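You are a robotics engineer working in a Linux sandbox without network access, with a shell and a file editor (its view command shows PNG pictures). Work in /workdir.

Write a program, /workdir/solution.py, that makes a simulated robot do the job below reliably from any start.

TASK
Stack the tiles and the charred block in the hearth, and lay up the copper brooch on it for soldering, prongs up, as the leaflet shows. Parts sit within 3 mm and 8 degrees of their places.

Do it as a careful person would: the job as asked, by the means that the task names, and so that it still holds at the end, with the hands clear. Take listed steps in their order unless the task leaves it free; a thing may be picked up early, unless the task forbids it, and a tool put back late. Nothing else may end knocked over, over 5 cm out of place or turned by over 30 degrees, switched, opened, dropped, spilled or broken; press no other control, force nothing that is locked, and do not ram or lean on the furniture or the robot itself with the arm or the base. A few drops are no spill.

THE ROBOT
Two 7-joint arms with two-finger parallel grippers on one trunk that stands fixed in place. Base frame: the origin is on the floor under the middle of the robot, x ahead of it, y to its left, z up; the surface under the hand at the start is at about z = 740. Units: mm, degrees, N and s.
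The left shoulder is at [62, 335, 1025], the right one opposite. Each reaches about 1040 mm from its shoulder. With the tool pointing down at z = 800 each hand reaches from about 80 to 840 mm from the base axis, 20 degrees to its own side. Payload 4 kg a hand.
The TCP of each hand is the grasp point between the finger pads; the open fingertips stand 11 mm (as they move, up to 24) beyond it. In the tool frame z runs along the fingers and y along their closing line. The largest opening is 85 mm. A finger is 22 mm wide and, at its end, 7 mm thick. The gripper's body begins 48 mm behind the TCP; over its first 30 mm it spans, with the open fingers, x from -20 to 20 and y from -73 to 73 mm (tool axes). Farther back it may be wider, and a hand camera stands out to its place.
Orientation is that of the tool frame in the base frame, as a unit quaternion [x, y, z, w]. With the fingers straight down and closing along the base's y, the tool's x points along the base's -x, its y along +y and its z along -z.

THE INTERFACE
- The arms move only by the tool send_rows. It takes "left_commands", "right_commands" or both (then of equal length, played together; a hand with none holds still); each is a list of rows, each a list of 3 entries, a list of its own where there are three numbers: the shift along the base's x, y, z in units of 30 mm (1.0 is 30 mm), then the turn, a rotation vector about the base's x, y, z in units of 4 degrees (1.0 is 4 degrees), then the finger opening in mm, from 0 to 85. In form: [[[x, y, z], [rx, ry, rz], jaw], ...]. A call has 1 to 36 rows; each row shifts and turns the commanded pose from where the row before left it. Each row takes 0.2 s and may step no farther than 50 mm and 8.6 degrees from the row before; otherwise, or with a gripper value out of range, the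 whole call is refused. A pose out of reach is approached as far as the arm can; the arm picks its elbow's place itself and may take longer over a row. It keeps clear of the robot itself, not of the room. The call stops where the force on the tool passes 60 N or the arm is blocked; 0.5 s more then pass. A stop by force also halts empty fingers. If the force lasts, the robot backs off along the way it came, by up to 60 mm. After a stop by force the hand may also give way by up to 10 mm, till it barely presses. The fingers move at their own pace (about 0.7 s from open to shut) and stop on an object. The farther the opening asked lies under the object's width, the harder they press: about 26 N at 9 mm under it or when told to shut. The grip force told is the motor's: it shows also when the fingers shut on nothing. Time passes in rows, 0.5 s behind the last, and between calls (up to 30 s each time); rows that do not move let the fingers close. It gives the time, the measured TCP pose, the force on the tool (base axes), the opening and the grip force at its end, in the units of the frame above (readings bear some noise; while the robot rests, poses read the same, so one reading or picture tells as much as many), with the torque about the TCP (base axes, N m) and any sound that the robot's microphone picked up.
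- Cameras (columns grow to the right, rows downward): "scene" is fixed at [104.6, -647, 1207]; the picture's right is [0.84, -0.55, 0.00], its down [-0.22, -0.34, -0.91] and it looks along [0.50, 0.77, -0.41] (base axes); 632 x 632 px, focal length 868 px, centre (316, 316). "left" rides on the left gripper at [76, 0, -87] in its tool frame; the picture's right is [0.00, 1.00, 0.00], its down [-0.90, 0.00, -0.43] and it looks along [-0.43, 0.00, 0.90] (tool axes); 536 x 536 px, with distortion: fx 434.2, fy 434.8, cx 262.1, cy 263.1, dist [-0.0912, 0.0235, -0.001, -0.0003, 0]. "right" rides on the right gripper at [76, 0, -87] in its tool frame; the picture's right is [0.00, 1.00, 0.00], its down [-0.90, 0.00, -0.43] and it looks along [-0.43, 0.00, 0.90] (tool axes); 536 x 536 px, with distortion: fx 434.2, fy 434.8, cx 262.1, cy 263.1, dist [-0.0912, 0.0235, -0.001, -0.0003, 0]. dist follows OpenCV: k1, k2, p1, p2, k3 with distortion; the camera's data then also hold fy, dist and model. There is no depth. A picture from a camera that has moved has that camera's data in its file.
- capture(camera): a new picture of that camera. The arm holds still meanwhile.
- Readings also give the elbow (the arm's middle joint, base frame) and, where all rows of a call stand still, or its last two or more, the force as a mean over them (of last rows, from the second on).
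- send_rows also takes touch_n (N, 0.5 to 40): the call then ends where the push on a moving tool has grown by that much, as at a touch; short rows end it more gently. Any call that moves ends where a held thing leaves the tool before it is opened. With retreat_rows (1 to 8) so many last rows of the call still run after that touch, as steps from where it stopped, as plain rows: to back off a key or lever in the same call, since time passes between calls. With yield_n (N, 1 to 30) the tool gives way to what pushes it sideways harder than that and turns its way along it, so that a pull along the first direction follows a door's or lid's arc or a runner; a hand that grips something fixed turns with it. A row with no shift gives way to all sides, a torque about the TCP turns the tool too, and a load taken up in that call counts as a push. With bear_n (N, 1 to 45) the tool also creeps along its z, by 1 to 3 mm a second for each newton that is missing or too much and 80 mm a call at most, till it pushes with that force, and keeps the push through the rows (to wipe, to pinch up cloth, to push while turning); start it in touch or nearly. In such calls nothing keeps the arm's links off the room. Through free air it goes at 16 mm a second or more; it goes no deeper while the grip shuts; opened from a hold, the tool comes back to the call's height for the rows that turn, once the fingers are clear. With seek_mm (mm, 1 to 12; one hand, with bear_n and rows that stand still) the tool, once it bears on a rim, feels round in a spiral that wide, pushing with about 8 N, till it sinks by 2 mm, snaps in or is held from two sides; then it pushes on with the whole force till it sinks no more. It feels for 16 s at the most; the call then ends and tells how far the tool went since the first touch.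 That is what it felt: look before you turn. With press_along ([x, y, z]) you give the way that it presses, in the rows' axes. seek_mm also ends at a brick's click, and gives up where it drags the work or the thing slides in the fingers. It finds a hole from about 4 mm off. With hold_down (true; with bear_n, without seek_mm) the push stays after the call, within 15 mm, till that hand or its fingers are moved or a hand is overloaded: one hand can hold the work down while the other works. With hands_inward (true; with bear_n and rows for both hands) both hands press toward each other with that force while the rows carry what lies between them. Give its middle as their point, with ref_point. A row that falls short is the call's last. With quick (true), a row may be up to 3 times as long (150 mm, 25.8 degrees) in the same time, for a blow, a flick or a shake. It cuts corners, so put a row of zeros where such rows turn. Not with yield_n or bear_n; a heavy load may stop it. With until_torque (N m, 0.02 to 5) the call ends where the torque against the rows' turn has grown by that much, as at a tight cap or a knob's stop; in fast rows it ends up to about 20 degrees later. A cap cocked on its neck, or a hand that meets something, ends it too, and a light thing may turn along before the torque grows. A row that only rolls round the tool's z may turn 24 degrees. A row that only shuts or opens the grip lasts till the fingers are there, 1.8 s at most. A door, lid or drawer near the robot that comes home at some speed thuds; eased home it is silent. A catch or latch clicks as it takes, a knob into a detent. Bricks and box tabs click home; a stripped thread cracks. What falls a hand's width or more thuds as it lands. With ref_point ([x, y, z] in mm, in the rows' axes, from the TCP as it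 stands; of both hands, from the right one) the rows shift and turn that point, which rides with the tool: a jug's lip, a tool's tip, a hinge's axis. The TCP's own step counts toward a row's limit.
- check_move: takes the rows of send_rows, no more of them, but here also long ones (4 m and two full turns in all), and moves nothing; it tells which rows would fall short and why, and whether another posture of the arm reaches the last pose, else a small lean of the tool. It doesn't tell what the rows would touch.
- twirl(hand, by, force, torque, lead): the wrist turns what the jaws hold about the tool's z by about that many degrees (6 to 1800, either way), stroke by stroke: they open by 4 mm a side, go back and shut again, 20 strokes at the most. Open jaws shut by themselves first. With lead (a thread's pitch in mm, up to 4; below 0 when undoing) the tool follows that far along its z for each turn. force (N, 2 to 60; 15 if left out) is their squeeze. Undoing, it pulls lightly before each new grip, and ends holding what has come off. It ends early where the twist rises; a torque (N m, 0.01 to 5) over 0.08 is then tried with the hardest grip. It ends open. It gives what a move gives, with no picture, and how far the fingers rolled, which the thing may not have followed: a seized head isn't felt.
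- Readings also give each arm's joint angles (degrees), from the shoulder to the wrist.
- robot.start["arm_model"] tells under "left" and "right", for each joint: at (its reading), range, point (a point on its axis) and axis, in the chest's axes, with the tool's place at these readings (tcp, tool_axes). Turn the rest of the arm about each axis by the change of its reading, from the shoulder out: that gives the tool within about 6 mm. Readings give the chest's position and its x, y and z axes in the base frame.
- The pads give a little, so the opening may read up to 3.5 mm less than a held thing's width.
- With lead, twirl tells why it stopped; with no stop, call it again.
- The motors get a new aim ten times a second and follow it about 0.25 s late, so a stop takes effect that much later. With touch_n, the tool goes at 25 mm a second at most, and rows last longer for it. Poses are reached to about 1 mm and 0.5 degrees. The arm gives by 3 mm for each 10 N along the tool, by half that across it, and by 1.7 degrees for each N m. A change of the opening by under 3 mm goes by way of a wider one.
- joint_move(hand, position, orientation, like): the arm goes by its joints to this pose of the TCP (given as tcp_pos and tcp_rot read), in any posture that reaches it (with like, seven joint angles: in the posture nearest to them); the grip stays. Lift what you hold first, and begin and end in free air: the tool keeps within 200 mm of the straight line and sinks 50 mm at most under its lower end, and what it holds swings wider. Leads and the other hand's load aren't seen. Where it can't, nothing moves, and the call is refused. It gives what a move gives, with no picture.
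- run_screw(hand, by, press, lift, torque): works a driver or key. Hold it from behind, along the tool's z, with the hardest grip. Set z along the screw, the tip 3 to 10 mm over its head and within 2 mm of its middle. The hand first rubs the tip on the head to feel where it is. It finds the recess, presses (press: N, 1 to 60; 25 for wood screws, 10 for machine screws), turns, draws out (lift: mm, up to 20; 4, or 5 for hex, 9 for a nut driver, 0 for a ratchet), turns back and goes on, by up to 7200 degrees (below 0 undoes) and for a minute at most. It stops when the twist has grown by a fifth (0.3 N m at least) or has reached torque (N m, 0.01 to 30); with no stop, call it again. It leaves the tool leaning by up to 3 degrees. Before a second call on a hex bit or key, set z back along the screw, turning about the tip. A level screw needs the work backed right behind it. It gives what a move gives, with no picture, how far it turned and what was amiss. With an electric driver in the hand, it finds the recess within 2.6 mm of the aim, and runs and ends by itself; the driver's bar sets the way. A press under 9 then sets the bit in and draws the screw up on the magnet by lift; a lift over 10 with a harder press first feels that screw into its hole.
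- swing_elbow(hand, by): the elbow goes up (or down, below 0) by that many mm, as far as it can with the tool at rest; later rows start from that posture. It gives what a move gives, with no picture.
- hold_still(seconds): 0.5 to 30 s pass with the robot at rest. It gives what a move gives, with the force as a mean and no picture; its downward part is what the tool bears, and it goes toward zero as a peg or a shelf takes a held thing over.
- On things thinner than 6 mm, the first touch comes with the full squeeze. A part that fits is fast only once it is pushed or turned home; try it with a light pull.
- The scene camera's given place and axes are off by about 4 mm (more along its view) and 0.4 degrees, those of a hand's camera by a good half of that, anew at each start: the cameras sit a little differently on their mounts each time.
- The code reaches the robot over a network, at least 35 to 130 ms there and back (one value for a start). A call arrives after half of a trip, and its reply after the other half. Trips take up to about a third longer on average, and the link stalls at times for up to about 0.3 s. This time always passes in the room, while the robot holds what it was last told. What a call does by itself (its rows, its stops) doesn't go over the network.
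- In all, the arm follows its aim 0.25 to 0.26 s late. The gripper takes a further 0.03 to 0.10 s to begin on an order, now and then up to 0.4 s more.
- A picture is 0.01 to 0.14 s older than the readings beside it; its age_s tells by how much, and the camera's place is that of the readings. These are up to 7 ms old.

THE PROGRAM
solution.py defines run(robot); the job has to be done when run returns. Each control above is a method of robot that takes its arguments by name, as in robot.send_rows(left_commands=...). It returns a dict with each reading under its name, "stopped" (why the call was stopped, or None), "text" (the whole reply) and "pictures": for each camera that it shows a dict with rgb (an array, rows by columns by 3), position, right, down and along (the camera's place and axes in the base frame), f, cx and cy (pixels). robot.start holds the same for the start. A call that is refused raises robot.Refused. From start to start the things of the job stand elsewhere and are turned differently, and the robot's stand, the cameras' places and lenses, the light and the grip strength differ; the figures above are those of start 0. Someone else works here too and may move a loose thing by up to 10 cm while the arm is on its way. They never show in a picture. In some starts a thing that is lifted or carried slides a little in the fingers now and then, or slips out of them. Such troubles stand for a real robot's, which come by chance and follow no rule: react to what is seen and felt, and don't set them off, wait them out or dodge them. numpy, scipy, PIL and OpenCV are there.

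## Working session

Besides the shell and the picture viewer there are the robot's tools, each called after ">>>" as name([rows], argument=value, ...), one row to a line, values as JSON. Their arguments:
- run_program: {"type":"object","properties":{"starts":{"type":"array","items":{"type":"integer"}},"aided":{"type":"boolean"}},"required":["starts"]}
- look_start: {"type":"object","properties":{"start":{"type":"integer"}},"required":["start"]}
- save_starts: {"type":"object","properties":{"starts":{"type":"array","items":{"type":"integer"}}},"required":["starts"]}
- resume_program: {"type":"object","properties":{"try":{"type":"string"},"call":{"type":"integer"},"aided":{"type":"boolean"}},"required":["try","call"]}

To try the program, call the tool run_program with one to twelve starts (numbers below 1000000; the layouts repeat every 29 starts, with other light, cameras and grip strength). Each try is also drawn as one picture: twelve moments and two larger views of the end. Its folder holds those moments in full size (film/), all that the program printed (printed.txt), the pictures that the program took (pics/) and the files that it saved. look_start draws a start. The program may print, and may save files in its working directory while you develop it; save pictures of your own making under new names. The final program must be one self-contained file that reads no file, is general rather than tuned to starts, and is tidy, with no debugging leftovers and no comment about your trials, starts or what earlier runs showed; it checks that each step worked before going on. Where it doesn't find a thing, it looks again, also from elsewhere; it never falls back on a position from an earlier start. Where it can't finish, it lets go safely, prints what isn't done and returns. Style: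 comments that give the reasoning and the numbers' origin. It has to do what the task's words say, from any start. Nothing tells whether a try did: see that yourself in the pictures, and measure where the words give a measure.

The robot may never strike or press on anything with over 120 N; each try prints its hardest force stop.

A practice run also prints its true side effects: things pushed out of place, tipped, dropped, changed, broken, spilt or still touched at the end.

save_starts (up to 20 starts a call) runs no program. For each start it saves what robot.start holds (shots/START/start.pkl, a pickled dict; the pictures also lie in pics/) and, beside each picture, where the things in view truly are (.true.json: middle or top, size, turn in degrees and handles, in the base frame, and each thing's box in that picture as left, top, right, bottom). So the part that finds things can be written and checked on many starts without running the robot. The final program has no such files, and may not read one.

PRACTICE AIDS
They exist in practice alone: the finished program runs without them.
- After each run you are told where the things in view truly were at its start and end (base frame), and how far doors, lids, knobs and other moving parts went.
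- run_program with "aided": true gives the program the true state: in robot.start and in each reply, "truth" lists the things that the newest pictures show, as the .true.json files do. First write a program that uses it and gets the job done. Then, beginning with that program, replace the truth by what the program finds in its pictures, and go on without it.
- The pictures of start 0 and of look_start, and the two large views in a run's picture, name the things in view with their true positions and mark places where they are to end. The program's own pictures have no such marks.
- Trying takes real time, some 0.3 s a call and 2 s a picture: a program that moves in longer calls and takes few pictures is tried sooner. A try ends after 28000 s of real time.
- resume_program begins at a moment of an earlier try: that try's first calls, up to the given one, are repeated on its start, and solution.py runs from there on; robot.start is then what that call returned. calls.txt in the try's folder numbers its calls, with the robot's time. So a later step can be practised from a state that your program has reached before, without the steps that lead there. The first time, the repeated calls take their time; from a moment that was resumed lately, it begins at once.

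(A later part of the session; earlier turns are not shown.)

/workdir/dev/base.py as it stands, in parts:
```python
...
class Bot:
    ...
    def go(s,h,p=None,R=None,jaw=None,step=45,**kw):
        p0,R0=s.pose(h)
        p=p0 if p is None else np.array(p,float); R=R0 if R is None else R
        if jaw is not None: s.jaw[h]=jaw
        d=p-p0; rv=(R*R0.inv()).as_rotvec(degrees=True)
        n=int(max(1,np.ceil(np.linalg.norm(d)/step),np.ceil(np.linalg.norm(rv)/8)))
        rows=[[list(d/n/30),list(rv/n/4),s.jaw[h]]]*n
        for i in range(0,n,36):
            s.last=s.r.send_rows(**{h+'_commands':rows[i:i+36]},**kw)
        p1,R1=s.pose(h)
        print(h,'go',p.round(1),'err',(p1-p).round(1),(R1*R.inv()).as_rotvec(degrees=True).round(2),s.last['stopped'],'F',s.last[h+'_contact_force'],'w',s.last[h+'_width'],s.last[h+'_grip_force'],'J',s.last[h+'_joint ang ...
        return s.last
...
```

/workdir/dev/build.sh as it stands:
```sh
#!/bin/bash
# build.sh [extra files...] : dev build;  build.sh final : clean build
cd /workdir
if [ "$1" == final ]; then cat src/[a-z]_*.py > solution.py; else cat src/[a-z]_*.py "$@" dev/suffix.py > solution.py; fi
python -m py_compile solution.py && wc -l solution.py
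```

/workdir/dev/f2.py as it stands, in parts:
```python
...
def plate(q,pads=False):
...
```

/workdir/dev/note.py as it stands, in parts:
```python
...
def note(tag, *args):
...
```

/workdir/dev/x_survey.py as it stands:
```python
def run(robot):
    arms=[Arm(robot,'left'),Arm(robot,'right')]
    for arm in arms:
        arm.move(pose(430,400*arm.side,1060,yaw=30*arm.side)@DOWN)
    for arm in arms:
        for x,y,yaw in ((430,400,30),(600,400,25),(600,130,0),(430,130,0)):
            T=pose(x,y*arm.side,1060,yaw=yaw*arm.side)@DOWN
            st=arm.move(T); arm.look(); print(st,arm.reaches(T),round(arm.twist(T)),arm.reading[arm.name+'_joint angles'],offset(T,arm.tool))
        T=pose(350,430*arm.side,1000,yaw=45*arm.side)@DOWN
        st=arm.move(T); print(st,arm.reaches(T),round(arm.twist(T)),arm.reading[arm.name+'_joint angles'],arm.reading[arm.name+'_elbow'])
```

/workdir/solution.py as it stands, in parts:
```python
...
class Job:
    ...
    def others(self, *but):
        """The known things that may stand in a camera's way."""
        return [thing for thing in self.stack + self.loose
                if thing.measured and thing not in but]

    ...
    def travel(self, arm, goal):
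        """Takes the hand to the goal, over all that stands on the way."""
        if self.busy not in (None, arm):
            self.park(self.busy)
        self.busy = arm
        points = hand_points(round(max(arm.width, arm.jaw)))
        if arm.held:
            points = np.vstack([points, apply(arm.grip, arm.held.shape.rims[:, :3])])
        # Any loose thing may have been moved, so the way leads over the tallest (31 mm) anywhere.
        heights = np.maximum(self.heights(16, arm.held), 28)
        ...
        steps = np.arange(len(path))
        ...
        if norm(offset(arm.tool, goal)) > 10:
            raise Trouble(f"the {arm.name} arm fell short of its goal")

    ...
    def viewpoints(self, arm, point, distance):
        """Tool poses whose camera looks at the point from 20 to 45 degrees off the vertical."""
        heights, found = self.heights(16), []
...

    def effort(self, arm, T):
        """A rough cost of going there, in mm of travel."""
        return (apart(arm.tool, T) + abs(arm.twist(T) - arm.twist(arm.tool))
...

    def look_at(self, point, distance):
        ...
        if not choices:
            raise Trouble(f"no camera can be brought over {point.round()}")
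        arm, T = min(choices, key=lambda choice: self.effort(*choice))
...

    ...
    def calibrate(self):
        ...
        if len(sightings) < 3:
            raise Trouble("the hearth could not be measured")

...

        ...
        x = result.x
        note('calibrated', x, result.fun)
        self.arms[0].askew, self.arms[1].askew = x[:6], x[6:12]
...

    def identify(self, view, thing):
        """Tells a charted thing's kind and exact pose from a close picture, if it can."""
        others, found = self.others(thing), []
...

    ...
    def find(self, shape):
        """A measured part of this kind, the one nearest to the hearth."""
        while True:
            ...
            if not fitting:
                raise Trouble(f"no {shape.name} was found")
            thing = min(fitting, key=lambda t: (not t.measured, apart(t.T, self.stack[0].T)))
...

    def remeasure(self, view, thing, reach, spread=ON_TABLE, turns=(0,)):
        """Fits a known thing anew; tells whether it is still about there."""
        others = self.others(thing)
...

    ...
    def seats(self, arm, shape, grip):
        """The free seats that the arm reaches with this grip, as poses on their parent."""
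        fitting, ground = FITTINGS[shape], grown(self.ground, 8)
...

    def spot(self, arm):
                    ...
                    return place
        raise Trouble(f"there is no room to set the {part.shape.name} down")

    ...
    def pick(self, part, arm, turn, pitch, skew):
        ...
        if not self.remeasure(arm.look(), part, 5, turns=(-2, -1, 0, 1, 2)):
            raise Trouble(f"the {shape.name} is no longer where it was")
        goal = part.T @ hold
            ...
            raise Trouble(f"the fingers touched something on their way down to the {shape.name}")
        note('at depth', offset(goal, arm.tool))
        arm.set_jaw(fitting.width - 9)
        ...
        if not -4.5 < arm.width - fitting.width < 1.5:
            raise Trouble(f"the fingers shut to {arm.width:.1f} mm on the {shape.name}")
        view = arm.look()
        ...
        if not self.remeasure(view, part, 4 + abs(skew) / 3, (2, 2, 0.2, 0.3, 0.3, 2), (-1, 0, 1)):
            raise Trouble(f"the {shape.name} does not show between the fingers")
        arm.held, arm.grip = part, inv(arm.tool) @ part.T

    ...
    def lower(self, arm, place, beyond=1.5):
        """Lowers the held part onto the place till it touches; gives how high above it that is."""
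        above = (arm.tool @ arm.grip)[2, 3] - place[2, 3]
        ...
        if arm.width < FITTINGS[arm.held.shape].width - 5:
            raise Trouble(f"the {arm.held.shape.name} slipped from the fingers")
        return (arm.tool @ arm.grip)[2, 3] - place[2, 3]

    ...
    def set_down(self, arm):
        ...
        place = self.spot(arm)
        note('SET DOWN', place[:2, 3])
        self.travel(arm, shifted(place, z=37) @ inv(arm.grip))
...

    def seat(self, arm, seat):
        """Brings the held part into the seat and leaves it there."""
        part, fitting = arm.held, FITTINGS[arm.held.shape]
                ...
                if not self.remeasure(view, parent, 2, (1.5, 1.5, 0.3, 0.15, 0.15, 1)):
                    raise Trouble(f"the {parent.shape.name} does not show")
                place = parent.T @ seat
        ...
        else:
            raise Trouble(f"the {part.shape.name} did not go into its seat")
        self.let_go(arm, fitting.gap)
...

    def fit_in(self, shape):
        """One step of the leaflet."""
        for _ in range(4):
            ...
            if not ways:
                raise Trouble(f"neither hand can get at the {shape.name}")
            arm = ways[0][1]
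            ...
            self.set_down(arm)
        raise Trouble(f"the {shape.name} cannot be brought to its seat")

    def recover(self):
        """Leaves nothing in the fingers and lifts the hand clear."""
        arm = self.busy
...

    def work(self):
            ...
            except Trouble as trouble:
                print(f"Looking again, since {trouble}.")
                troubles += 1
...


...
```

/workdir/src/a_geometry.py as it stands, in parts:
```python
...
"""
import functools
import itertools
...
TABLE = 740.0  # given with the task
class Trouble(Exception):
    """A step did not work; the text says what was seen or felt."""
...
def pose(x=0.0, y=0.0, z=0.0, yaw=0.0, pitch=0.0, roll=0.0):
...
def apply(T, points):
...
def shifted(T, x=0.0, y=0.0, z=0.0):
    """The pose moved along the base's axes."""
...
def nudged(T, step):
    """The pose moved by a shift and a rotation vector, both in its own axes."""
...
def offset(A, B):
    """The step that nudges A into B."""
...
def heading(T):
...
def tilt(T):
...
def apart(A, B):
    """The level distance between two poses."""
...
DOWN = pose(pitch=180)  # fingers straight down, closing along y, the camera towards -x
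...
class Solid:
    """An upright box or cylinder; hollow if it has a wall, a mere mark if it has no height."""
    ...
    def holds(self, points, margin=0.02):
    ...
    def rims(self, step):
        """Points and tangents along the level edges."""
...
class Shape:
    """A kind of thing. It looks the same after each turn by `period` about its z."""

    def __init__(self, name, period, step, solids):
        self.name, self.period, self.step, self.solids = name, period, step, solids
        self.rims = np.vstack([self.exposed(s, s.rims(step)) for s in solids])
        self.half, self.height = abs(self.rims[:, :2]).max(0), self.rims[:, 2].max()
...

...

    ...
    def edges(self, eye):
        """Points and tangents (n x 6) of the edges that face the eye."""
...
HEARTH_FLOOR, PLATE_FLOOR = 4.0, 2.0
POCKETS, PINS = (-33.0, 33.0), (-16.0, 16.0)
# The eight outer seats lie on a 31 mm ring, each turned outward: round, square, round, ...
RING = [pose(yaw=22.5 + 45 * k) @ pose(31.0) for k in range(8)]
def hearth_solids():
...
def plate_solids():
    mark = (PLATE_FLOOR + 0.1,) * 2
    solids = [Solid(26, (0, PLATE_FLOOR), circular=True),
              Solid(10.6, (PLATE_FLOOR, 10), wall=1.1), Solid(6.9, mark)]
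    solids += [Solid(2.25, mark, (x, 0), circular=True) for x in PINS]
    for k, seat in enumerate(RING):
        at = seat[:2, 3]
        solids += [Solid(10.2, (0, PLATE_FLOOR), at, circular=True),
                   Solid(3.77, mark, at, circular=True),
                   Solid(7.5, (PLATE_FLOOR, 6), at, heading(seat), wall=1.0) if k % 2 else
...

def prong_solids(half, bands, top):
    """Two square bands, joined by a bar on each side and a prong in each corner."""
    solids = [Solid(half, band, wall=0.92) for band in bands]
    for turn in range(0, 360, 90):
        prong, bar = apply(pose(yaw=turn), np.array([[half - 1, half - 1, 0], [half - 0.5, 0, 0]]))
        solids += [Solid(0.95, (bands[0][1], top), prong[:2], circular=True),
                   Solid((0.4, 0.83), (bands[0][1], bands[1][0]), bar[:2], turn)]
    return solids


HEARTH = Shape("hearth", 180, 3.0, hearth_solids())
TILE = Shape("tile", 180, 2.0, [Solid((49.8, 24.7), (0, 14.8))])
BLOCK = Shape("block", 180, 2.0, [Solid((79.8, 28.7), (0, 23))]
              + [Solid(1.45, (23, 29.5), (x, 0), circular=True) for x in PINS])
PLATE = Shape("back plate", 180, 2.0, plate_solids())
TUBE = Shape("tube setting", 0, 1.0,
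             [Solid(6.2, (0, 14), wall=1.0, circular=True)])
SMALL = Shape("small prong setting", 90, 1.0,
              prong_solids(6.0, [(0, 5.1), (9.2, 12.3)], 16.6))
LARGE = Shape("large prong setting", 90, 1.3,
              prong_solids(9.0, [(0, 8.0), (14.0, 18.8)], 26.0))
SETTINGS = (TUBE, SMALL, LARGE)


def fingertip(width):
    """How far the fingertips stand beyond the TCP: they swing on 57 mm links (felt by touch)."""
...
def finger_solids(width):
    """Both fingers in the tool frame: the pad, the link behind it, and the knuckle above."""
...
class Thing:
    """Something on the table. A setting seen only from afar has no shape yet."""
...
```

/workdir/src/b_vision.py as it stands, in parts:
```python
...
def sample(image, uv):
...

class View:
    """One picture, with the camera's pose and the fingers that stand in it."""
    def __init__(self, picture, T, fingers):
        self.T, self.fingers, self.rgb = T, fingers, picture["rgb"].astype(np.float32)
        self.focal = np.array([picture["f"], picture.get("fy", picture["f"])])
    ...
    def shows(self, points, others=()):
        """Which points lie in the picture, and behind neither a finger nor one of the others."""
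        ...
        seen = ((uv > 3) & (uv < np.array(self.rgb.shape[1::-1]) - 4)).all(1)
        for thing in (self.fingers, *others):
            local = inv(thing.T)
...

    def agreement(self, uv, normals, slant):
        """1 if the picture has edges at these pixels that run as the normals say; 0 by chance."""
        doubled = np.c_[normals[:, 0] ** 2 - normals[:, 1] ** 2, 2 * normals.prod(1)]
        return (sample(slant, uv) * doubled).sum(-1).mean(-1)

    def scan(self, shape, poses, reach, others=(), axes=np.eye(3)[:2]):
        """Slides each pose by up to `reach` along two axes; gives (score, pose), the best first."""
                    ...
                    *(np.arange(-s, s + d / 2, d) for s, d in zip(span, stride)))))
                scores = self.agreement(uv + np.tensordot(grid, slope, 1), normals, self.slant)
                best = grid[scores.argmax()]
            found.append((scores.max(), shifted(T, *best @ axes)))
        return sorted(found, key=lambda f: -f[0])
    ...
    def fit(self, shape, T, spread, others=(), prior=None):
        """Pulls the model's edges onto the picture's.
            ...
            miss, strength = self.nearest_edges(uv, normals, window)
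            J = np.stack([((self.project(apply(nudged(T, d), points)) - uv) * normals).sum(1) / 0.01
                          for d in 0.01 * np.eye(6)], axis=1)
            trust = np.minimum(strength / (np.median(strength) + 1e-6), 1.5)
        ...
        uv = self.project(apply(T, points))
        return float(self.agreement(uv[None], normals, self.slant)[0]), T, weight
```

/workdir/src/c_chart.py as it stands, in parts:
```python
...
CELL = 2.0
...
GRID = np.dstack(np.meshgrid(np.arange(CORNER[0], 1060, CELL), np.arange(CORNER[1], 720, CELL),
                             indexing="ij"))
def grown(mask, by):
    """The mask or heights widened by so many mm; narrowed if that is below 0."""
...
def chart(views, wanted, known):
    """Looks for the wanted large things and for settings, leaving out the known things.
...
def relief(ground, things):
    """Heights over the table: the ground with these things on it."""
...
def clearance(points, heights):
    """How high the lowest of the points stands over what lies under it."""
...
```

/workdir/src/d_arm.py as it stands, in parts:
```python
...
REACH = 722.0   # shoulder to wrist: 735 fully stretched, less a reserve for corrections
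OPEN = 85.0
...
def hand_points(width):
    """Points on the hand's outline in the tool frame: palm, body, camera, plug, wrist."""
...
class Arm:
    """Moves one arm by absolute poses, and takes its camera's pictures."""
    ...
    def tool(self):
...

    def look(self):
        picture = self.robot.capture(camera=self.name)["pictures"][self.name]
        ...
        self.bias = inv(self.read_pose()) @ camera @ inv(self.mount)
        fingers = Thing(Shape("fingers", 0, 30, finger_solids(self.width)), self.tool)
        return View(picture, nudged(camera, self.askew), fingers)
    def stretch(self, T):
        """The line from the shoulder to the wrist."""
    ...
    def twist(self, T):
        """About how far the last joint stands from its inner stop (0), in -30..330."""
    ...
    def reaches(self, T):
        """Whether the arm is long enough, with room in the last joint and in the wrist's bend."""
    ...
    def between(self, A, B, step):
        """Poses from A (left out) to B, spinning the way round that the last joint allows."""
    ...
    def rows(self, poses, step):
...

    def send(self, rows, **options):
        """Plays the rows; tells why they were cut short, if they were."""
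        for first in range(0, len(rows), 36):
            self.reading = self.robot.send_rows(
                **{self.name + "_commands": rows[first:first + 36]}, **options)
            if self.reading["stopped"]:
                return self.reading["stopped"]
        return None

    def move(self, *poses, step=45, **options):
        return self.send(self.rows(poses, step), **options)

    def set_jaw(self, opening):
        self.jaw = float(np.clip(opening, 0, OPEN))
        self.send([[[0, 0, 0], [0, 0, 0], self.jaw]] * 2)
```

```bash
cd /workdir && cp -r src /tmp/src_008 && python - <<'E'
import re
def sub(path,old,new,count=1):
    s=open(path).read(); assert s.count(old)>=1,(path,old); open(path,'w').write(s.replace(old,new,count))
g='src/a_geometry.py'
sub(g,'''    """A kind of thing. It looks the same after each turn by `period` about its z."""

    def __init__(self, name, period, step, solids):
        self.name, self.period, self.step, self.solids = name, period, step, solids
''','''    """A kind of thing, made of solids whose edges are sampled each `step` mm.

    It looks the same after each turn by `period` about its z. `usual` is how well its edges
    agree with a picture of it: thin and dull ones show less.
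    """

    def __init__(self, name, solids, step, period=180, usual=0.8):
        self.name, self.solids, self.step = name, solids, step
        self.period, self.usual = period, usual
''')
s=open(g).read()
a=s.index('def prong_solids'); b=s.index('def fingertip')
s=s[:a]+'''def prong_solids(half, bands, top):
    """Two square bands, joined by a prong in each corner."""
    corners = itertools.product((1 - half, half - 1), repeat=2)
    return ([Solid(half, band, wall=0.92) for band in bands]
            + [Solid(0.95, (0, top), corner, circular=True) for corner in corners])


HEARTH = Shape("hearth", hearth_solids(), 3.0, usual=0.65)
TILE = Shape("tile", [Solid((49.8, 24.7), (0, 14.8))], 2.0)
BLOCK = Shape("block", [Solid((79.8, 28.7), (0, 23))]
              + [Solid(1.45, (23, 29.5), (x, 0), circular=True) for x in PINS], 2.0)
PIN_HOLES = Shape("pin holes", [Solid(2.25, MARK, (x, 0), circular=True) for x in PINS], 0.4)
PLATE = Shape("back plate", plate_solids() + PIN_HOLES.solids, 2.0)
TUBE = Shape("tube setting", [Solid(6.2, (0, 14), wall=1.0, circular=True)], 1.0, 15, 0.85)
SMALL = Shape("small prong setting", prong_solids(6, [(0, 5.1), (9.2, 12.3)], 16.6), 1.0, 90, 0.6)
LARGE = Shape("large prong setting", prong_solids(9, [(0, 8), (14, 18.8)], 26), 1.3, 90, 0.65)
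SETTINGS = (TUBE, SMALL, LARGE)
# The wide open fingers' rubber faces and backing plates, in the tool frame.
PADS = Shape("pads", [Solid((10.9, half), (-26.5, 9.8), (0, side * y)) for side in (-1, 1)
                      for y, half in ((43.3, 0.8), (46.5, 2.4))], 1.5, usual=0.65)


'''+s[b:]
s=s.replace('''    mark = (PLATE_FLOOR + 0.1,) * 2
''','').replace('''Solid(6.9, mark)]
    solids += [Solid(2.25, mark, (x, 0), circular=True) for x in PINS]
''','''Solid(6.9, MARK)]
''').replace('Solid(3.77, mark,','Solid(3.77, MARK,').replace('''POCKETS, PINS =''','''MARK = (PLATE_FLOOR + 0.1,) * 2  # of a hole in the plate only the upper edge shows
POCKETS, PINS =''')
open(g,'w').write(s)
v='src/b_vision.py'
sub(v,'''        self.T, self.fingers, self.rgb = T, fingers, picture["rgb"].astype(np.float32)''','''        self.T, self.fingers, self.rgb = T, [fingers], picture["rgb"].astype(np.float32)''')
sub(v,'for thing in (self.fingers, *others):','for thing in (*self.fingers, *others):')
sub(v,'''        return float(self.agreement(uv[None], normals, self.slant)[0]), T, weight''','''        return float(self.agreement(uv[None], normals)[0]) / shape.usual, T, weight''')
sub(v,'''    def agreement(self, uv, normals, slant):''','''    def agreement(self, uv, normals):''')
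sub(v,'(sample(slant, uv)','(sample(self.slant, uv)')
sub(v,'normals, self.slant)\n                best','normals)\n                best')
sub(v,'found.append((scores.max(), shifted','found.append((scores.max() / shape.usual, shifted')
d='src/d_arm.py'
sub(d,'Shape("fingers", 0, 30, finger_solids(self.width))','Shape("fingers", finger_solids(self.width), 30)')
s=open(d).read()
a=s.index('    def send(self'); b=s.index('    def move(self')
s=s[:a]+'''    def send(self, rows, **options):
        """Plays the rows; tells why they were cut short, if they were."""
        # The elbow swings out as the hand spins, so it is looked after each 64 degrees.
        count = 8 if 4 * sum(norm(row[1]) for row in rows) > 64 else 36
        for first in range(0, len(rows), count):
            self.reading = self.robot.send_rows(
                **{self.name + "_commands": rows[first:first + count]}, **options)
            if self.reading["stopped"]:
                return self.reading["stopped"]
            if not options:
                self.raise_elbow()
        return None

    def raise_elbow(self):
        """Keeps the elbow over the arm's own line, since a wall may stand beside the table."""
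        out = self.side * (self.reading[self.name + "_elbow"][1] - self.shoulder[1])
        if out > max(0, self.side * self.stretch(self.tool)[1]) + 70:
            note('elbow', self.name, self.reading[self.name + "_elbow"])
            with contextlib.suppress(self.robot.Refused):
                self.reading = self.robot.swing_elbow(hand=self.name, by=150)
            note('elbow now', self.reading[self.name + "_elbow"], self.reading[self.name + "_joint angles"])

'''+s[b:]
open(d,'w').write(s)
sub(g,'import functools','import collections\nimport contextlib\nimport functools')
E
cat > src/e_job.py <<'E'


# ---------------------------------------------------------------------------- holds and seats

Fitting = collections.namedtuple("Fitting", [
    "parent", "seats",  # what the part goes onto, and its poses on that
    "width",            # across the fingers, which close along the part's y
    "tips",             # how high over the part's underside the fingertips clear the seat's rim
    "gap",              # the room for each finger to open in, at the seat
    "rim",              # how high above the seat the part catches if it misses
    "play"])            # how far it may be off and still go in

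# A way to pick a part: its frame is turned about its z, the hold is the tool's pose in that frame.
Way = collections.namedtuple("Way", "cost arm turn hold skew")


def turned(seats, turns=(0, 180)):
    return [seat @ pose(yaw=turn) for seat in seats for turn in turns]


# On the ring the fingers close along the radius, where the neighbours leave room; on the plate
# they take the middle collar across the pins' line.
RING_SEATS = [shifted(seat, z=PLATE_FLOOR) for seat in turned(RING, (90,))]
FITTINGS = {
    TILE: Fitting(HEARTH, turned(pose(x, 0, HEARTH_FLOOR, 90) for x in POCKETS),
                  width=49.6, tips=7.0, gap=3.0, rim=4.0, play=1.2),
    BLOCK: Fitting(HEARTH, turned([pose(z=HEARTH_FLOOR + 15)]),
                   width=57.6, tips=8.0, gap=6.0, rim=7.5, play=1.0),
    PLATE: Fitting(BLOCK, turned([pose(z=23)]), width=21.2, tips=3.8, gap=1.7, rim=8.0, play=0.8),
    TUBE: Fitting(PLATE, turned(RING_SEATS[0::2]),
                  width=12.5, tips=6.7, gap=2.2, rim=4.0, play=0.6),
    SMALL: Fitting(PLATE, turned(RING_SEATS[1::2]),
                   width=12.0, tips=6.7, gap=2.2, rim=4.0, play=0.6),
    LARGE: Fitting(PLATE, turned([pose(z=PLATE_FLOOR)], range(0, 360, 90)),
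                   width=18.0, tips=12.0, gap=2.0, rim=8.0, play=0.6),
}
STEPS = [TILE] * 2 + [BLOCK, PLATE] + [TUBE] * 4 + [SMALL] * 4 + [LARGE]  # the leaflet's order
SLIGHT = (0, -5, 5, -10, 10, -15, 15)  # the leans with which the fingers still fit in at a seat
PAD = 11.0                             # half a finger's width
# Scores are near 1 for a thing that is there and under 0.35 by chance. Between the fingers or
# before other copper, a part shows fewer of its edges.
CLEAR, DIM = 0.6, 0.45


def grasp(shape, pitch=0.0):
    """The hold on an upright part, leaning by `pitch` about the closing line."""
    fitting = FITTINGS[shape]
    # A leaning pad's lower corner must clear the seat's rim; else just the table or the plate.
    corner = fitting.tips if pitch in SLIGHT else 1.8 + (PLATE_FLOOR if shape is PLATE else 0)
    height = max(fitting.tips, corner + PAD * abs(np.sin(np.radians(pitch))))
    return pose(z=height, pitch=pitch) @ DOWN @ pose(z=-fingertip(fitting.width))


def opening(shape, skew=0.0):
    """The opening with which the fingers go down beside a loose part."""
    fitting, angle = FITTINGS[shape], np.radians(abs(skew))
    room = fitting.gap if shape is PLATE else 4.5
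    return fitting.width / np.cos(angle) + 2 * PAD * np.tan(angle) + 2 * room


def sliding(T):
    """The spread, in its own axes, of a thing that can only slide and turn on a level face."""
    vertical = abs(T[2, :3]) > 0.7
    return np.r_[np.where(vertical, 0.15, 3), np.where(vertical, 5, 0.1)]


def standing_poses(shape):
    return [pose(yaw=turn) for turn in ([0] if shape is TUBE else np.arange(0, 90, 7.5))]


def fallen_poses(shape):
    """A setting on its side or on its head, over the point under its middle."""
    lying = pose(z=shape.half[0], pitch=90) @ pose(z=-shape.height / 2)
    poses = [pose(yaw=turn) @ lying for turn in np.arange(0, 180 if shape is TUBE else 360, 7.5)]
    if shape is not TUBE:
        poses += [T @ pose(z=shape.height, pitch=180) for T in standing_poses(shape)]
    return poses


def middle(thing):
    return apply(thing.T, np.array([0, 0, (thing.shape or SMALL).height / 2]))


# ---------------------------------------------------------------------------- the job

class Job:
    def __init__(self, robot):
        self.arms = [Arm(robot, "left"), Arm(robot, "right")]
        self.busy = None   # the arm that is out over the table
        self.loose = []    # the parts that are not yet in place
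        self.stack = []    # the hearth and the parts that are in place
        self.ground = np.zeros(GRID.shape[:2], np.float32)  # the heights of all else
        self.table = TABLE
        self.surveys = 0

    def placed(self, shape):
        return [thing for thing in self.stack if thing.shape is shape]

    def undone(self):
        """The leaflet's steps that are still to do."""
        steps = list(STEPS)
        for thing in self.stack[1:]:
            steps.remove(thing.shape)
        return steps

    def others(self, *but):
        """The known things that may stand in a camera's way."""
        return [thing for thing in self.stack + self.loose if thing.measured and thing not in but]

    def heights(self, margin, *but):
        things = [thing for thing in self.stack + self.loose if thing not in but]
        return grown(relief(self.ground, things), margin)

    # ------------------------------------------------------------------ moving about

    def travel(self, arm, goal):
        """Takes the hand to the goal, over all that stands on the way."""
        if self.busy not in (None, arm):
            self.park(self.busy)
        self.busy = arm
        points = np.vstack([hand_points(round(arm.width)), hand_points(round(arm.jaw))])
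        if arm.held:
            points = np.vstack([points, apply(arm.grip, arm.held.shape.rims[:, :3])])
        # Any loose thing may have been moved, so the way leads over the tallest (31 mm) anywhere.
        heights = np.maximum(self.heights(16, arm.held), 28)
        path = [arm.tool] + arm.between(arm.tool, goal, 25)
        lifts = np.array([max(0, 9 - clearance(apply(T, points), heights)) for T in path])
        steps = np.arange(len(path))
        lifts = (lifts - 18 * abs(steps[:, None] - steps)).max(1)  # ramps, not steps
        stopped = arm.move(*(shifted(T, z=lift) for T, lift in zip(path, lifts)),
                           step=32 if arm.held else 45)
        if not stopped and lifts[-1] > 0.5:
            stopped = arm.move(goal, step=5, touch_n=3)
        if stopped:
            note('STOP', arm.tool[:3, 3], goal[:3, 3], arm.width, arm.reading[arm.name + '_contact_force'])
            raise Trouble(f"the {arm.name} hand was {stopped.split(';')[0]}")
        if norm(offset(arm.tool, goal)) > 10:
            note('SHORT', arm.tool[:3, 3], goal[:3, 3], offset(arm.tool, goal), arm.reading[arm.name + "_joint angles"])
            raise Trouble(f"the {arm.name} arm fell short of its goal")

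    def park(self, arm):
        self.travel(arm, pose(370, 330 * arm.side, TABLE + 220, 70 * arm.side) @ DOWN)
        self.busy = None

    def viewpoints(self, arm, point, distance):
        """Tool poses whose camera looks at the point from 20 to 45 degrees off the vertical."""
        heights, found = self.heights(16), []
        for pitch, yaw in itertools.product((0, -10, -20, 45, 55), range(0, 360, 15)):
            turn = pose(yaw=yaw, pitch=pitch) @ DOWN
            camera = turn @ arm.mount
            T = shifted(turn, *point - distance * camera[:3, 2] - camera[:3, 3])
            if arm.reaches(T) and clearance(apply(T, hand_points(OPEN)), heights) > 20:
                found.append(T)
        return found

    def effort(self, arm, T):
        """A rough cost of going there, in mm of travel."""
        return (apart(arm.tool, T) + abs(arm.twist(T) - arm.twist(arm.tool))
                + 3 * tilt(T @ DOWN) + 300 * (self.busy not in (None, arm)))

    def look_at(self, point, distance, unlike=()):
        """A picture of the point from the handiest side, or from another than in these views."""
        def cost(arm, T):
            along = (T @ arm.mount)[:3, 2]
            return self.effort(arm, T) - 1500 * min(
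                [0.6] + [norm(along - view.T[:3, 2]) for view in unlike])

        choices = [(arm, T) for arm in self.arms for T in self.viewpoints(arm, point, distance)]
        if not choices:
            raise Trouble(f"no camera can be brought over {point.round()}")
        arm, T = min(choices, key=lambda choice: cost(*choice))
        arm.jaw = OPEN
        self.travel(arm, T)
        return arm.look()

    # ------------------------------------------------------------------ finding things

    def survey(self):
        """Charts the table from 320 mm above it, over the leaflet's top; each time from elsewhere."""
        views, aside = [], (0, 45, -30)[self.surveys % 3]
        self.surveys += 1
        for arm in sorted(self.arms, key=lambda arm: arm is not self.busy):
            arm.jaw = OPEN
            for x, y, yaw in ((430, 110, 5), (600, 110, 10), (600, 330, 35), (430, 330, 35)):
                self.travel(arm, pose(x, (y + aside) * arm.side, TABLE + 320,
                                      (yaw + aside / 6) * arm.side) @ DOWN)
                views.append(arm.look())
        self.busy = None  # both hands now stand high and apart
        wanted = [shape for shape in self.undone() if shape not in SETTINGS]
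        found, self.ground = chart(views, wanted + [HEARTH] * (not self.stack), self.stack)
        self.stack += [thing for thing in found if thing.shape is HEARTH]
        self.loose = [thing for thing in found if thing.shape is not HEARTH]
        for thing in self.loose:
            thing.T[2, 3] = self.table
        note('survey', [((t.shape.name[:5] if t.shape else '?'), *t.T[:2, 3].round().astype(int).tolist()) for t in found])

    def sightings(self, arm, hearth):
        """Pictures of the hearth from many sides: (camera, fitted pose, its weight, true pose)."""
        taken, found = [], []
        for distance in (290, 200, 270, 190):
            choices = self.viewpoints(arm, hearth.T[:3, 3], distance)
            if not choices:
                continue
            taken.append(max(choices, key=lambda T: min(
                (norm(T[:3, :3] - U[:3, :3]) for U in taken), default=-self.effort(arm, T))))
            self.travel(arm, taken[-1])
            view = arm.look()
            guesses = [hearth.T @ pose(yaw=turn) for turn in np.arange(-4, 4.1, 0.8)]
            for _, T in view.scan(HEARTH, guesses, 9)[:1]:
                score, T, weight = view.fit(HEARTH, T, (4, 4, 4, 1, 1, 2))
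                note('calib', view, HEARTH, T, score)
                if score > CLEAR:
                    hearth.T = pose(*T[:2, 3], TABLE, heading(T))
                    found.append((view.T, T, root(weight, (0.2, 0.2, 0.4, 0.2, 0.2, 0.05)), None))
            # The pads stand where the grasps take place, and so fix the near range.
            view.fingers = []
            for _, T in view.scan(PADS, [arm.tool @ pose(z=z) for z in range(-7, 8)], 6,
                                  axes=arm.tool[:3, :2].T)[:1]:
                score, T, weight = view.fit(PADS, T, (3, 3, 3, 0.3, 0.3, 0.3), prior=arm.tool)
                note('pads', view, PADS, T, score, offset(arm.tool, T))
                if score > CLEAR:
                    found.append((view.T, T, root(weight, (0.5, 0.2, 0.8, 2, 2, 1)), arm.tool))
        return found

    def calibrate(self):
        """Finds the hearth's exact pose together with how each camera really sits."""
        hearth = self.stack[0]
        seen = [(k, *found) for k in (1, 0) for found in self.sightings(self.arms[k], hearth)]
        if sum(true is None for *_, true in seen) < 3:
            self.stack = []
            raise Trouble("the hearth could not be measured")

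        def misfit(x):
            # The task gives the mounts' errors: about 2.5 mm and 0.25 degrees.
            return np.concatenate(
                [scale @ offset(inv(camera) @ T, inv(nudged(camera, x[6 * k:6 * k + 6]))
                                @ (pose(*x[12:]) if true is None else true))
                 for k, camera, T, scale, true in seen]
                + [x[:12] / np.tile(np.repeat((2.5, 0.25), 3), 2), [x[14] - TABLE]])

        x = least_squares(misfit, np.r_[np.zeros(12), hearth.T[:3, 3], heading(hearth.T)],
                          loss="soft_l1", f_scale=2.0).x
        note('calibrated', x, 'rms', np.sqrt(np.mean(misfit(x) ** 2)).round(2))
        self.arms[0].askew, self.arms[1].askew = x[:6], x[6:12]
        hearth.T, hearth.measured, self.table = pose(*x[12:]), True, x[14]

    def identify(self, view, thing):
        """Tells a charted thing's kind and exact pose from a close picture, if it can."""
        others = self.others(thing)

        def matches(shape, poses):
            best = view.scan(shape, [thing.T @ T for T in poses], 7, others)[:2]
            return [view.fit(shape, T, sliding(T), others)[:2] + (shape,) for _, T in best]

        if thing.shape:
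            turns = range(0, 90, 2) if thing.shape is PLATE else np.arange(-6, 6.1, 0.75)
            found = matches(thing.shape, [pose(yaw=turn) for turn in turns])
        else:
            found = [match for shape in SETTINGS for match in matches(shape, standing_poses(shape))]
            if all(score < 0.95 for score, _, _ in found):
                found += [match for shape in SETTINGS for match in matches(shape, fallen_poses(shape))]
        score, T, shape = max(found, key=lambda match: match[0], default=(0, None, None))
        note('identify', view, shape, T, score, [(f[2].name[:3], round(f[0], 2)) for f in found][::2], 'FALLEN' * bool(shape and tilt(T) > 30))
        if score < CLEAR:
            return False
        if shape is PLATE:  # only its two holes tell one quarter turn from the next
            holes = view.scan(PIN_HOLES, turned([T], (0, 90)), 0.4, [Thing(PLATE, T)])
            note('holes', [round(float(h[0]), 2) for h in holes])
            if not holes or holes[0][0] < CLEAR:
                return False
            T = T @ pose(yaw=offset(T, holes[0][1])[5])
        thing.shape, thing.T, thing.measured = shape, T, True
        return True

    def inspect(self, thing):
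        """Takes close looks at a charted thing, and at the settings that show beside it."""
        views = []
        while not thing.measured and len(views) < 2:
            distance = 160 if thing.shape in (None, PLATE) else 230
            views.append(self.look_at(middle(thing), distance, views))
            self.identify(views[-1], thing)
        if not thing.measured:  # whatever it is, it stays in the way
            self.loose.remove(thing)
            self.ground = relief(self.ground, [thing])
        for other in self.loose:
            around = other.T[:3, 3] + 25 * np.r_[np.eye(3), -np.eye(3)[:2]]
            if (other.shape is None and norm(other.T[:3, 3] - views[-1].T[:3, 3]) < 210
                    and views[-1].shows(around, self.others()).all()):
                self.identify(views[-1], other)

    def find(self, shape):
        """A measured part of this kind, the one nearest to the hearth."""
        while True:
            fitting = [t for t in self.loose
                       if t.shape is shape or (t.shape is None and shape in SETTINGS)]
            if not fitting:
                raise Trouble(f"no {shape.name} was found")
            thing = min(fitting, key=lambda t: (not t.measured, apart(t.T, self.stack[0].T)))
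            if thing.measured:
                return thing
            self.inspect(thing)

    def remeasure(self, view, thing, reach, spread, turns=(0,), least=DIM):
        """Fits a known thing anew; tells whether it is still about there."""
        others, score, T = self.others(thing), 0, thing.T
        guesses = [nudged(thing.T, np.r_[0, 0, 0, turn * thing.T[2, :3]]) for turn in turns]
        for _, T in view.scan(thing.shape, guesses, reach, others)[:1]:
            score, T, _ = view.fit(thing.shape, T, spread, others, prior=thing.T)
        note('remeasure', view, thing.shape, T, score, offset(thing.T, T))
        if score > least:
            thing.T = T
        return score > least

    # ------------------------------------------------------------------ planning

    def ways(self, part, holds, skews=(0,), turns=None):
        """The ways to pick the part with one of these holds, the easiest first."""
        shape, found = part.shape, []
        near, wide = self.heights(3, part), self.heights(10, part)
        for turn, hold, skew in itertools.product(
                turns or range(0, 360, shape.period), holds, skews):
            T = part.T @ pose(yaw=turn + skew) @ hold
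            arms = [arm for arm in self.arms if arm.reaches(T) and arm.reaches(shifted(T, z=35))]
            if not arms:
                continue
            points = apply(T, hand_points(round(opening(shape, skew))))
            if skew:  # the fingers turn the part into line as they close
                points = np.vstack([points, apply(part.T @ pose(z=1, yaw=skew), shape.rims[:, :3])])
            if clearance(points, near) > 0:
                cost = 12 * tilt(T @ DOWN) + 20 * abs(skew) + 300 * (clearance(points, wide) < 0)
                found += [Way(cost + 0.3 * self.effort(arm, T), arm, turn, hold, skew)
                          for arm in arms]
        return sorted(found, key=lambda way: way.cost)

    def seats(self, arm, shape, grip):
        """The free seats that the arm reaches with this grip, as poses on their parent."""
        fitting, ground = FITTINGS[shape], grown(self.ground, 8)
        parent, found = self.placed(fitting.parent)[0], []
        for seat in fitting.seats:
            T = parent.T @ seat @ inv(grip)
            if (all(apart(parent.T @ seat, thing.T) > 10 for thing in self.placed(shape))
                    and arm.reaches(T) and arm.reaches(shifted(T, z=35))
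                    and clearance(apply(T, hand_points(round(fitting.width))), ground) > 5):
                found.append(seat)
        return sorted(found, key=lambda seat: self.effort(arm, parent.T @ seat @ inv(grip)))

    def direct_ways(self, part):
        """The ways to pick the part with which it can go straight to a seat."""
        return [way for way in self.ways(part, [grasp(part.shape, pitch) for pitch in SLIGHT])
                if self.seats(way.arm, part.shape, inv(way.hold))]

    def spot(self, arm, attitude):
        """A free place for the held part, from which a hand can take it straight to its seat."""
        part, hearth = arm.held, self.stack[0].T
        builders = [other for other in self.arms for pitch in SLIGHT
                    if self.seats(other, part.shape, inv(grasp(part.shape, pitch)))]
        near = self.heights(10, part)
        room = CELL * cv2.distanceTransform((near == 0).astype(np.uint8), cv2.DIST_L2, 5)
        free = (room > norm(part.shape.half) + 15) & (GRID[..., 0] > 390)
        hand = apply(inv(arm.grip), hand_points(round(opening(part.shape))))
        low = apply(attitude, np.vstack([hand, part.shape.rims[:, :3]]))[:, 2].min()
        for xy in sorted(GRID[::8, ::8][free[::8, ::8]], key=lambda xy: (
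                norm(xy - part.T[:2, 3]) + 1.2 * norm(xy - hearth[:2, 3]))):
            if not any(norm(other.stretch(pose(*xy, TABLE + 70) @ DOWN)) < REACH - 15
                       for other in builders or self.arms):
                continue
            for turn in sorted(range(-180, 180, 20), key=abs):
                place = pose(*xy, self.table - low, heading(part.T @ inv(attitude)) + turn) @ attitude
                T = place @ inv(arm.grip)
                if (arm.reaches(T) and arm.reaches(shifted(T, z=40))
                        and clearance(apply(shifted(place, z=2), hand), near) > 0):
                    return place
        raise Trouble(f"there is no room to set the {part.shape.name} down")

    # ------------------------------------------------------------------ handling

    def pick(self, part, way):
        arm, shape, fitting = way.arm, part.shape, FITTINGS[part.shape]
        part.T = part.T @ pose(yaw=way.turn)  # it looks the same so, and lies as the hold wants
        hold = pose(yaw=way.skew) @ way.hold
        note('PICK', shape.name, arm.name, part.T[:2, 3], way.turn, 'lean %.0f' % tilt(part.T @ hold @ DOWN), way.skew)
        arm.jaw = opening(shape, way.skew)
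        for _ in range(3):
            self.travel(arm, shifted(part.T @ hold, z=shape.height + 6))
            if not self.remeasure(arm.look(), part, 5, sliding(part.T), (-2, -1, 0, 1, 2), CLEAR):
                raise Trouble(f"the {shape.name} is no longer where it was")
            goal = part.T @ hold
            stopped = arm.move(shifted(goal, z=shape.height), goal, step=2, touch_n=2)
            note('at depth', offset(goal, arm.tool), bool(stopped))
            if not stopped:
                break
            if arm.tool[2, 3] < goal[2, 3] + 1.5:  # the fingertips met what the part rests on
                arm.move(shifted(arm.tool, z=1.2))
                break
        else:
            raise Trouble(f"the fingers touch something on their way down to the {shape.name}")
        arm.set_jaw(fitting.width - 9)
        note('closed', arm.width, arm.reading[arm.name + '_grip_force'], arm.reading[arm.name + '_contact_force'])
        # The pads give, so that the opening reads up to 3.5 mm less than the part's width.
        if not -4.5 < arm.width - fitting.width < 2:
            raise Trouble(f"the fingers shut to {arm.width:.1f} mm on the {shape.name}")
        view = arm.look()
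        # The pads have centred the part between them and turned it into line.
        aimed = arm.tool @ inv(way.hold)
        part.T = nudged(aimed, offset(aimed, part.T) * (1, 0, 1, 0, 1, 0))
        spread = np.maximum(0.6 * sliding(part.T), 0.25)
        if not self.remeasure(view, part, 4 + abs(way.skew) / 3, spread, (-1, 0, 1)):
            raise Trouble(f"the {shape.name} does not show between the fingers")
        arm.held, arm.grip = part, inv(arm.tool) @ part.T

    def check_grip(self, arm, view):
        """Measures the held part anew; tells whether it has stayed put between the pads."""
        part, others = arm.held, self.others(arm.held)
        expected = part.T = arm.tool @ arm.grip
        guesses = [expected @ pose(pitch=pitch) for pitch in range(-12, 13, 3)]
        score, T = 0, expected
        for _, T in view.scan(part.shape, guesses, 5, others, axes=expected[:3, 1:3].T)[:1]:
            score, T, _ = view.fit(part.shape, T, (0.3, 0.3, 0.5, 0.5, 3, 1), others, expected)
        note('grip', view, part.shape, T, score, offset(expected, T), arm.width)
        if score < DIM:
            return False
        part.T, arm.grip = T, inv(arm.tool) @ T
        # A slide along the camera's line of sight does not show, so a part that slid is set down.
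        return norm(offset(expected, T) / (1, 1, 1, 3, 3, 3)) < 2

    def lower(self, arm, place, beyond):
        """Lowers the held part onto the place till it touches; gives how high above it that is."""
        above = (arm.tool @ arm.grip)[2, 3] - place[2, 3]
        goal = place @ inv(arm.grip)
        # Rows of 0.6 mm keep the push to a few N in the 0.25 s that a stop takes.
        stopped = arm.move(shifted(goal, z=above - 1.2), shifted(goal, z=-beyond),
                           step=0.6, touch_n=1.5)
        note('lowered', offset(place, arm.tool @ arm.grip), arm.reading[arm.name + '_contact_force'], stopped and stopped[:16])
        if not arm.holds():
            raise Trouble(f"the {arm.held.shape.name} slipped from the fingers")
        return (arm.tool @ arm.grip)[2, 3] - place[2, 3]

    def let_go(self, arm, jaw):
        part = arm.held
        part.T = arm.tool @ arm.grip
        arm.set_jaw(jaw)
        arm.held = None
        arm.move(shifted(arm.tool, z=4), shifted(arm.tool, z=part.shape.height + 12), step=8)

    def set_down(self, arm, attitude=np.eye(4)):
        """Puts the held part on the table, where it will be measured anew."""
        part = arm.held
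        part.T = arm.tool @ arm.grip
        place = self.spot(arm, attitude)
        note('SET DOWN', place[:3, 3])
        self.travel(arm, shifted(place, z=38) @ inv(arm.grip))
        self.check_grip(arm, arm.look())
        arm.move(shifted(place, z=10) @ inv(arm.grip), step=4, touch_n=2)
        self.lower(arm, place, beyond=8)
        self.let_go(arm, opening(part.shape))
        part.T = pose(*middle(part)[:2], self.table, heading(part.T))
        part.shape, part.measured = None if part.shape in SETTINGS else part.shape, False
        self.identify(arm.look(), part)

    def seat(self, arm, seat):
        """Brings the held part into the seat and leaves it there."""
        part, fitting = arm.held, FITTINGS[arm.held.shape]
        parent = self.placed(fitting.parent)[0]
        note('SEAT', part.shape.name, arm.name)
        self.travel(arm, shifted(parent.T @ seat, z=fitting.rim + 24) @ inv(arm.grip))
        for _ in range(3):
            place, aim = self.line_up(arm, parent, seat)
            if self.lower(arm, aim, beyond=2.5) < fitting.rim / 2 - 0.2:
                break
            arm.move(shifted(arm.tool, z=3.5), step=2)
        else:
            raise Trouble(f"the {part.shape.name} did not go into its seat")
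        self.let_go(arm, fitting.width + 2 * fitting.gap)
        self.loose.remove(part)
        self.stack.append(part)
        part.T = place
        self.remeasure(arm.look(), part, 2, (1, 1, 0.3, 0.3, 0.3, 2))

    def line_up(self, arm, parent, seat):
        """Steers the held part to just over the seat's rim; gives the seat and where to aim."""
        part, fitting = arm.held, FITTINGS[arm.held.shape]
        for look in itertools.count():
            view = arm.look()
            if not self.check_grip(arm, view):
                raise Trouble(f"the {part.shape.name} has moved in the fingers")
            if not self.remeasure(view, parent, 2, (1.5, 1.5, 0.3, 0.15, 0.15, 1)):
                raise Trouble(f"the {parent.shape.name} does not show")
            place = parent.T @ seat
            miss = offset(place, part.T)
            note('miss', miss)
            # The arm overshoots small corrections, so only 0.6 of each is asked for.
            aim = nudged(place, np.clip(0.4 * miss, -0.4, 0.4) * (1, 1, 0, 1, 1, 1))
            if look == 4 or (miss[2] < fitting.rim + 7 and norm(miss[:2]) < fitting.play):
                return place, aim
            # It also ignores steps under 0.7 mm, so each correction comes with one in height.
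            height = fitting.rim + (2.5 if miss[2] > fitting.rim + 3.3 else 4)
            arm.move(shifted(aim, z=height) @ inv(arm.grip), step=3, touch_n=2)

    def stand_up(self, part):
        """Turns a fallen setting by 75 degrees about the closing line; it tips the rest itself."""
        shape, choices = part.shape, {}
        reserve = middle(part)[2] - apply(part.T, shape.rims[:, :3])[:, 2].min() - 1.8
        for turn, lean in itertools.product(range(0, 360, 90), (-35, -28, 40, 45, 50)):
            T = part.T @ pose(yaw=turn)
            frame = pose(*middle(part), np.degrees(np.arctan2(-T[0, 1], T[1, 1])))
            attitude = pose(pitch=-75 * np.sign(lean)) @ inv(frame) @ T
            rise = abs(attitude[2, 2]) if shape is TUBE else attitude[2, 2] - T[2, 2]
            if abs(T[2, 1]) > 0.2 or rise < 0.5:
                continue
            # The part's middle lies 1.5 mm within the pads' end, as far from their lower corner
            # as the table allows: then their other corner hangs least low after the turn.
            angle = np.radians(lean)
            inward = min(PAD, (reserve - 1.5 * np.cos(angle)) / abs(np.sin(angle)))
            hold = inv(T) @ frame @ pose(pitch=lean) @ DOWN @ pose(
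                np.sign(lean) * (PAD - inward), 0, 1.5 - fingertip(FITTINGS[shape].width))
            for way in self.ways(part, [hold], turns=[turn]):
                choices[way.cost - 15 * lean] = way, attitude
        if not choices:
            raise Trouble(f"neither hand can get at the fallen {shape.name}")
        way, attitude = choices[min(choices)]
        self.pick(part, way)
        self.set_down(way.arm, attitude)

    def fit_in(self, shape):
        """One step of the leaflet."""
        for _ in range(6):
            part = self.find(shape)
            if tilt(part.T) > 30:
                self.stand_up(part)
                continue
            # What no hand can take straight to a seat is first brought nearer by a leaning one.
            direct = self.direct_ways(part)
            ways = direct or self.ways(part, [grasp(shape, pitch) for pitch in range(-50, 56, 5)],
                                       (0, -15, 15, -28, 28) if shape in (TILE, BLOCK) else (0,))
            if not ways:
                raise Trouble(f"neither hand can get at the {shape.name}")
            arm = ways[0].arm
            self.pick(part, ways[0])
            seats = self.seats(arm, shape, inv(ways[0].hold)) if direct else []
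            if seats:
                return self.seat(arm, seats[0])
            self.set_down(arm)
        raise Trouble(f"the {shape.name} cannot be brought to its seat")

    def recover(self):
        """Leaves nothing in the fingers and lifts the hand clear."""
        arm = self.busy
        if arm is None:
            return
        if arm.holds():
            with contextlib.suppress(Trouble):
                self.set_down(arm)
        arm.held = None
        arm.set_jaw(max(arm.jaw, arm.width + 6))
        arm.move(shifted(arm.tool, z=50), step=15)

    def work(self):
        failures, charted = 0, False
        while self.undone() and failures < 5:
            try:
                if not charted:
                    self.survey()
                    charted = True
                if not self.stack:
                    raise Trouble("the hearth was not found")
                if not self.stack[0].measured:
                    self.calibrate()
                self.fit_in(self.undone()[0])
                failures = 0
            except Trouble as trouble:
                note('TROUBLE', str(trouble))
                print(f"Looking again, since {trouble}.")
                failures, charted = failures + 1, False
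                self.recover()
        if self.busy:
            self.park(self.busy)
        print("Not done:", ", ".join(shape.name for shape in self.undone()) or "nothing")


def run(robot):
    Job(robot).work()
E
python - <<'E'
def sub(path,old,new,count=1):
    s=open(path).read(); assert s.count(old)>=1,(path,old); open(path,'w').write(s.replace(old,new,count))
sub('/workdir/src/d_arm.py','''    def look(self):''','''    def holds(self):
        """Whether the part is still there: else the fingers have shut by 9 mm more."""
        return bool(self.held) and self.width > self.jaw + 4

    def look(self):''')
sub('/workdir/src/b_vision.py','''class View:''','''def root(weight, floor):
    """Scales a pose's misfit to units of its error, which the models' own faults keep over a floor."""
    return np.linalg.cholesky(inv(inv(weight + 1e-6 * np.eye(6)) + np.diag(np.square(floor)))).T


class View:''')
E
dev/build.sh dev/note.py
```

```text
1299 solution.py
```

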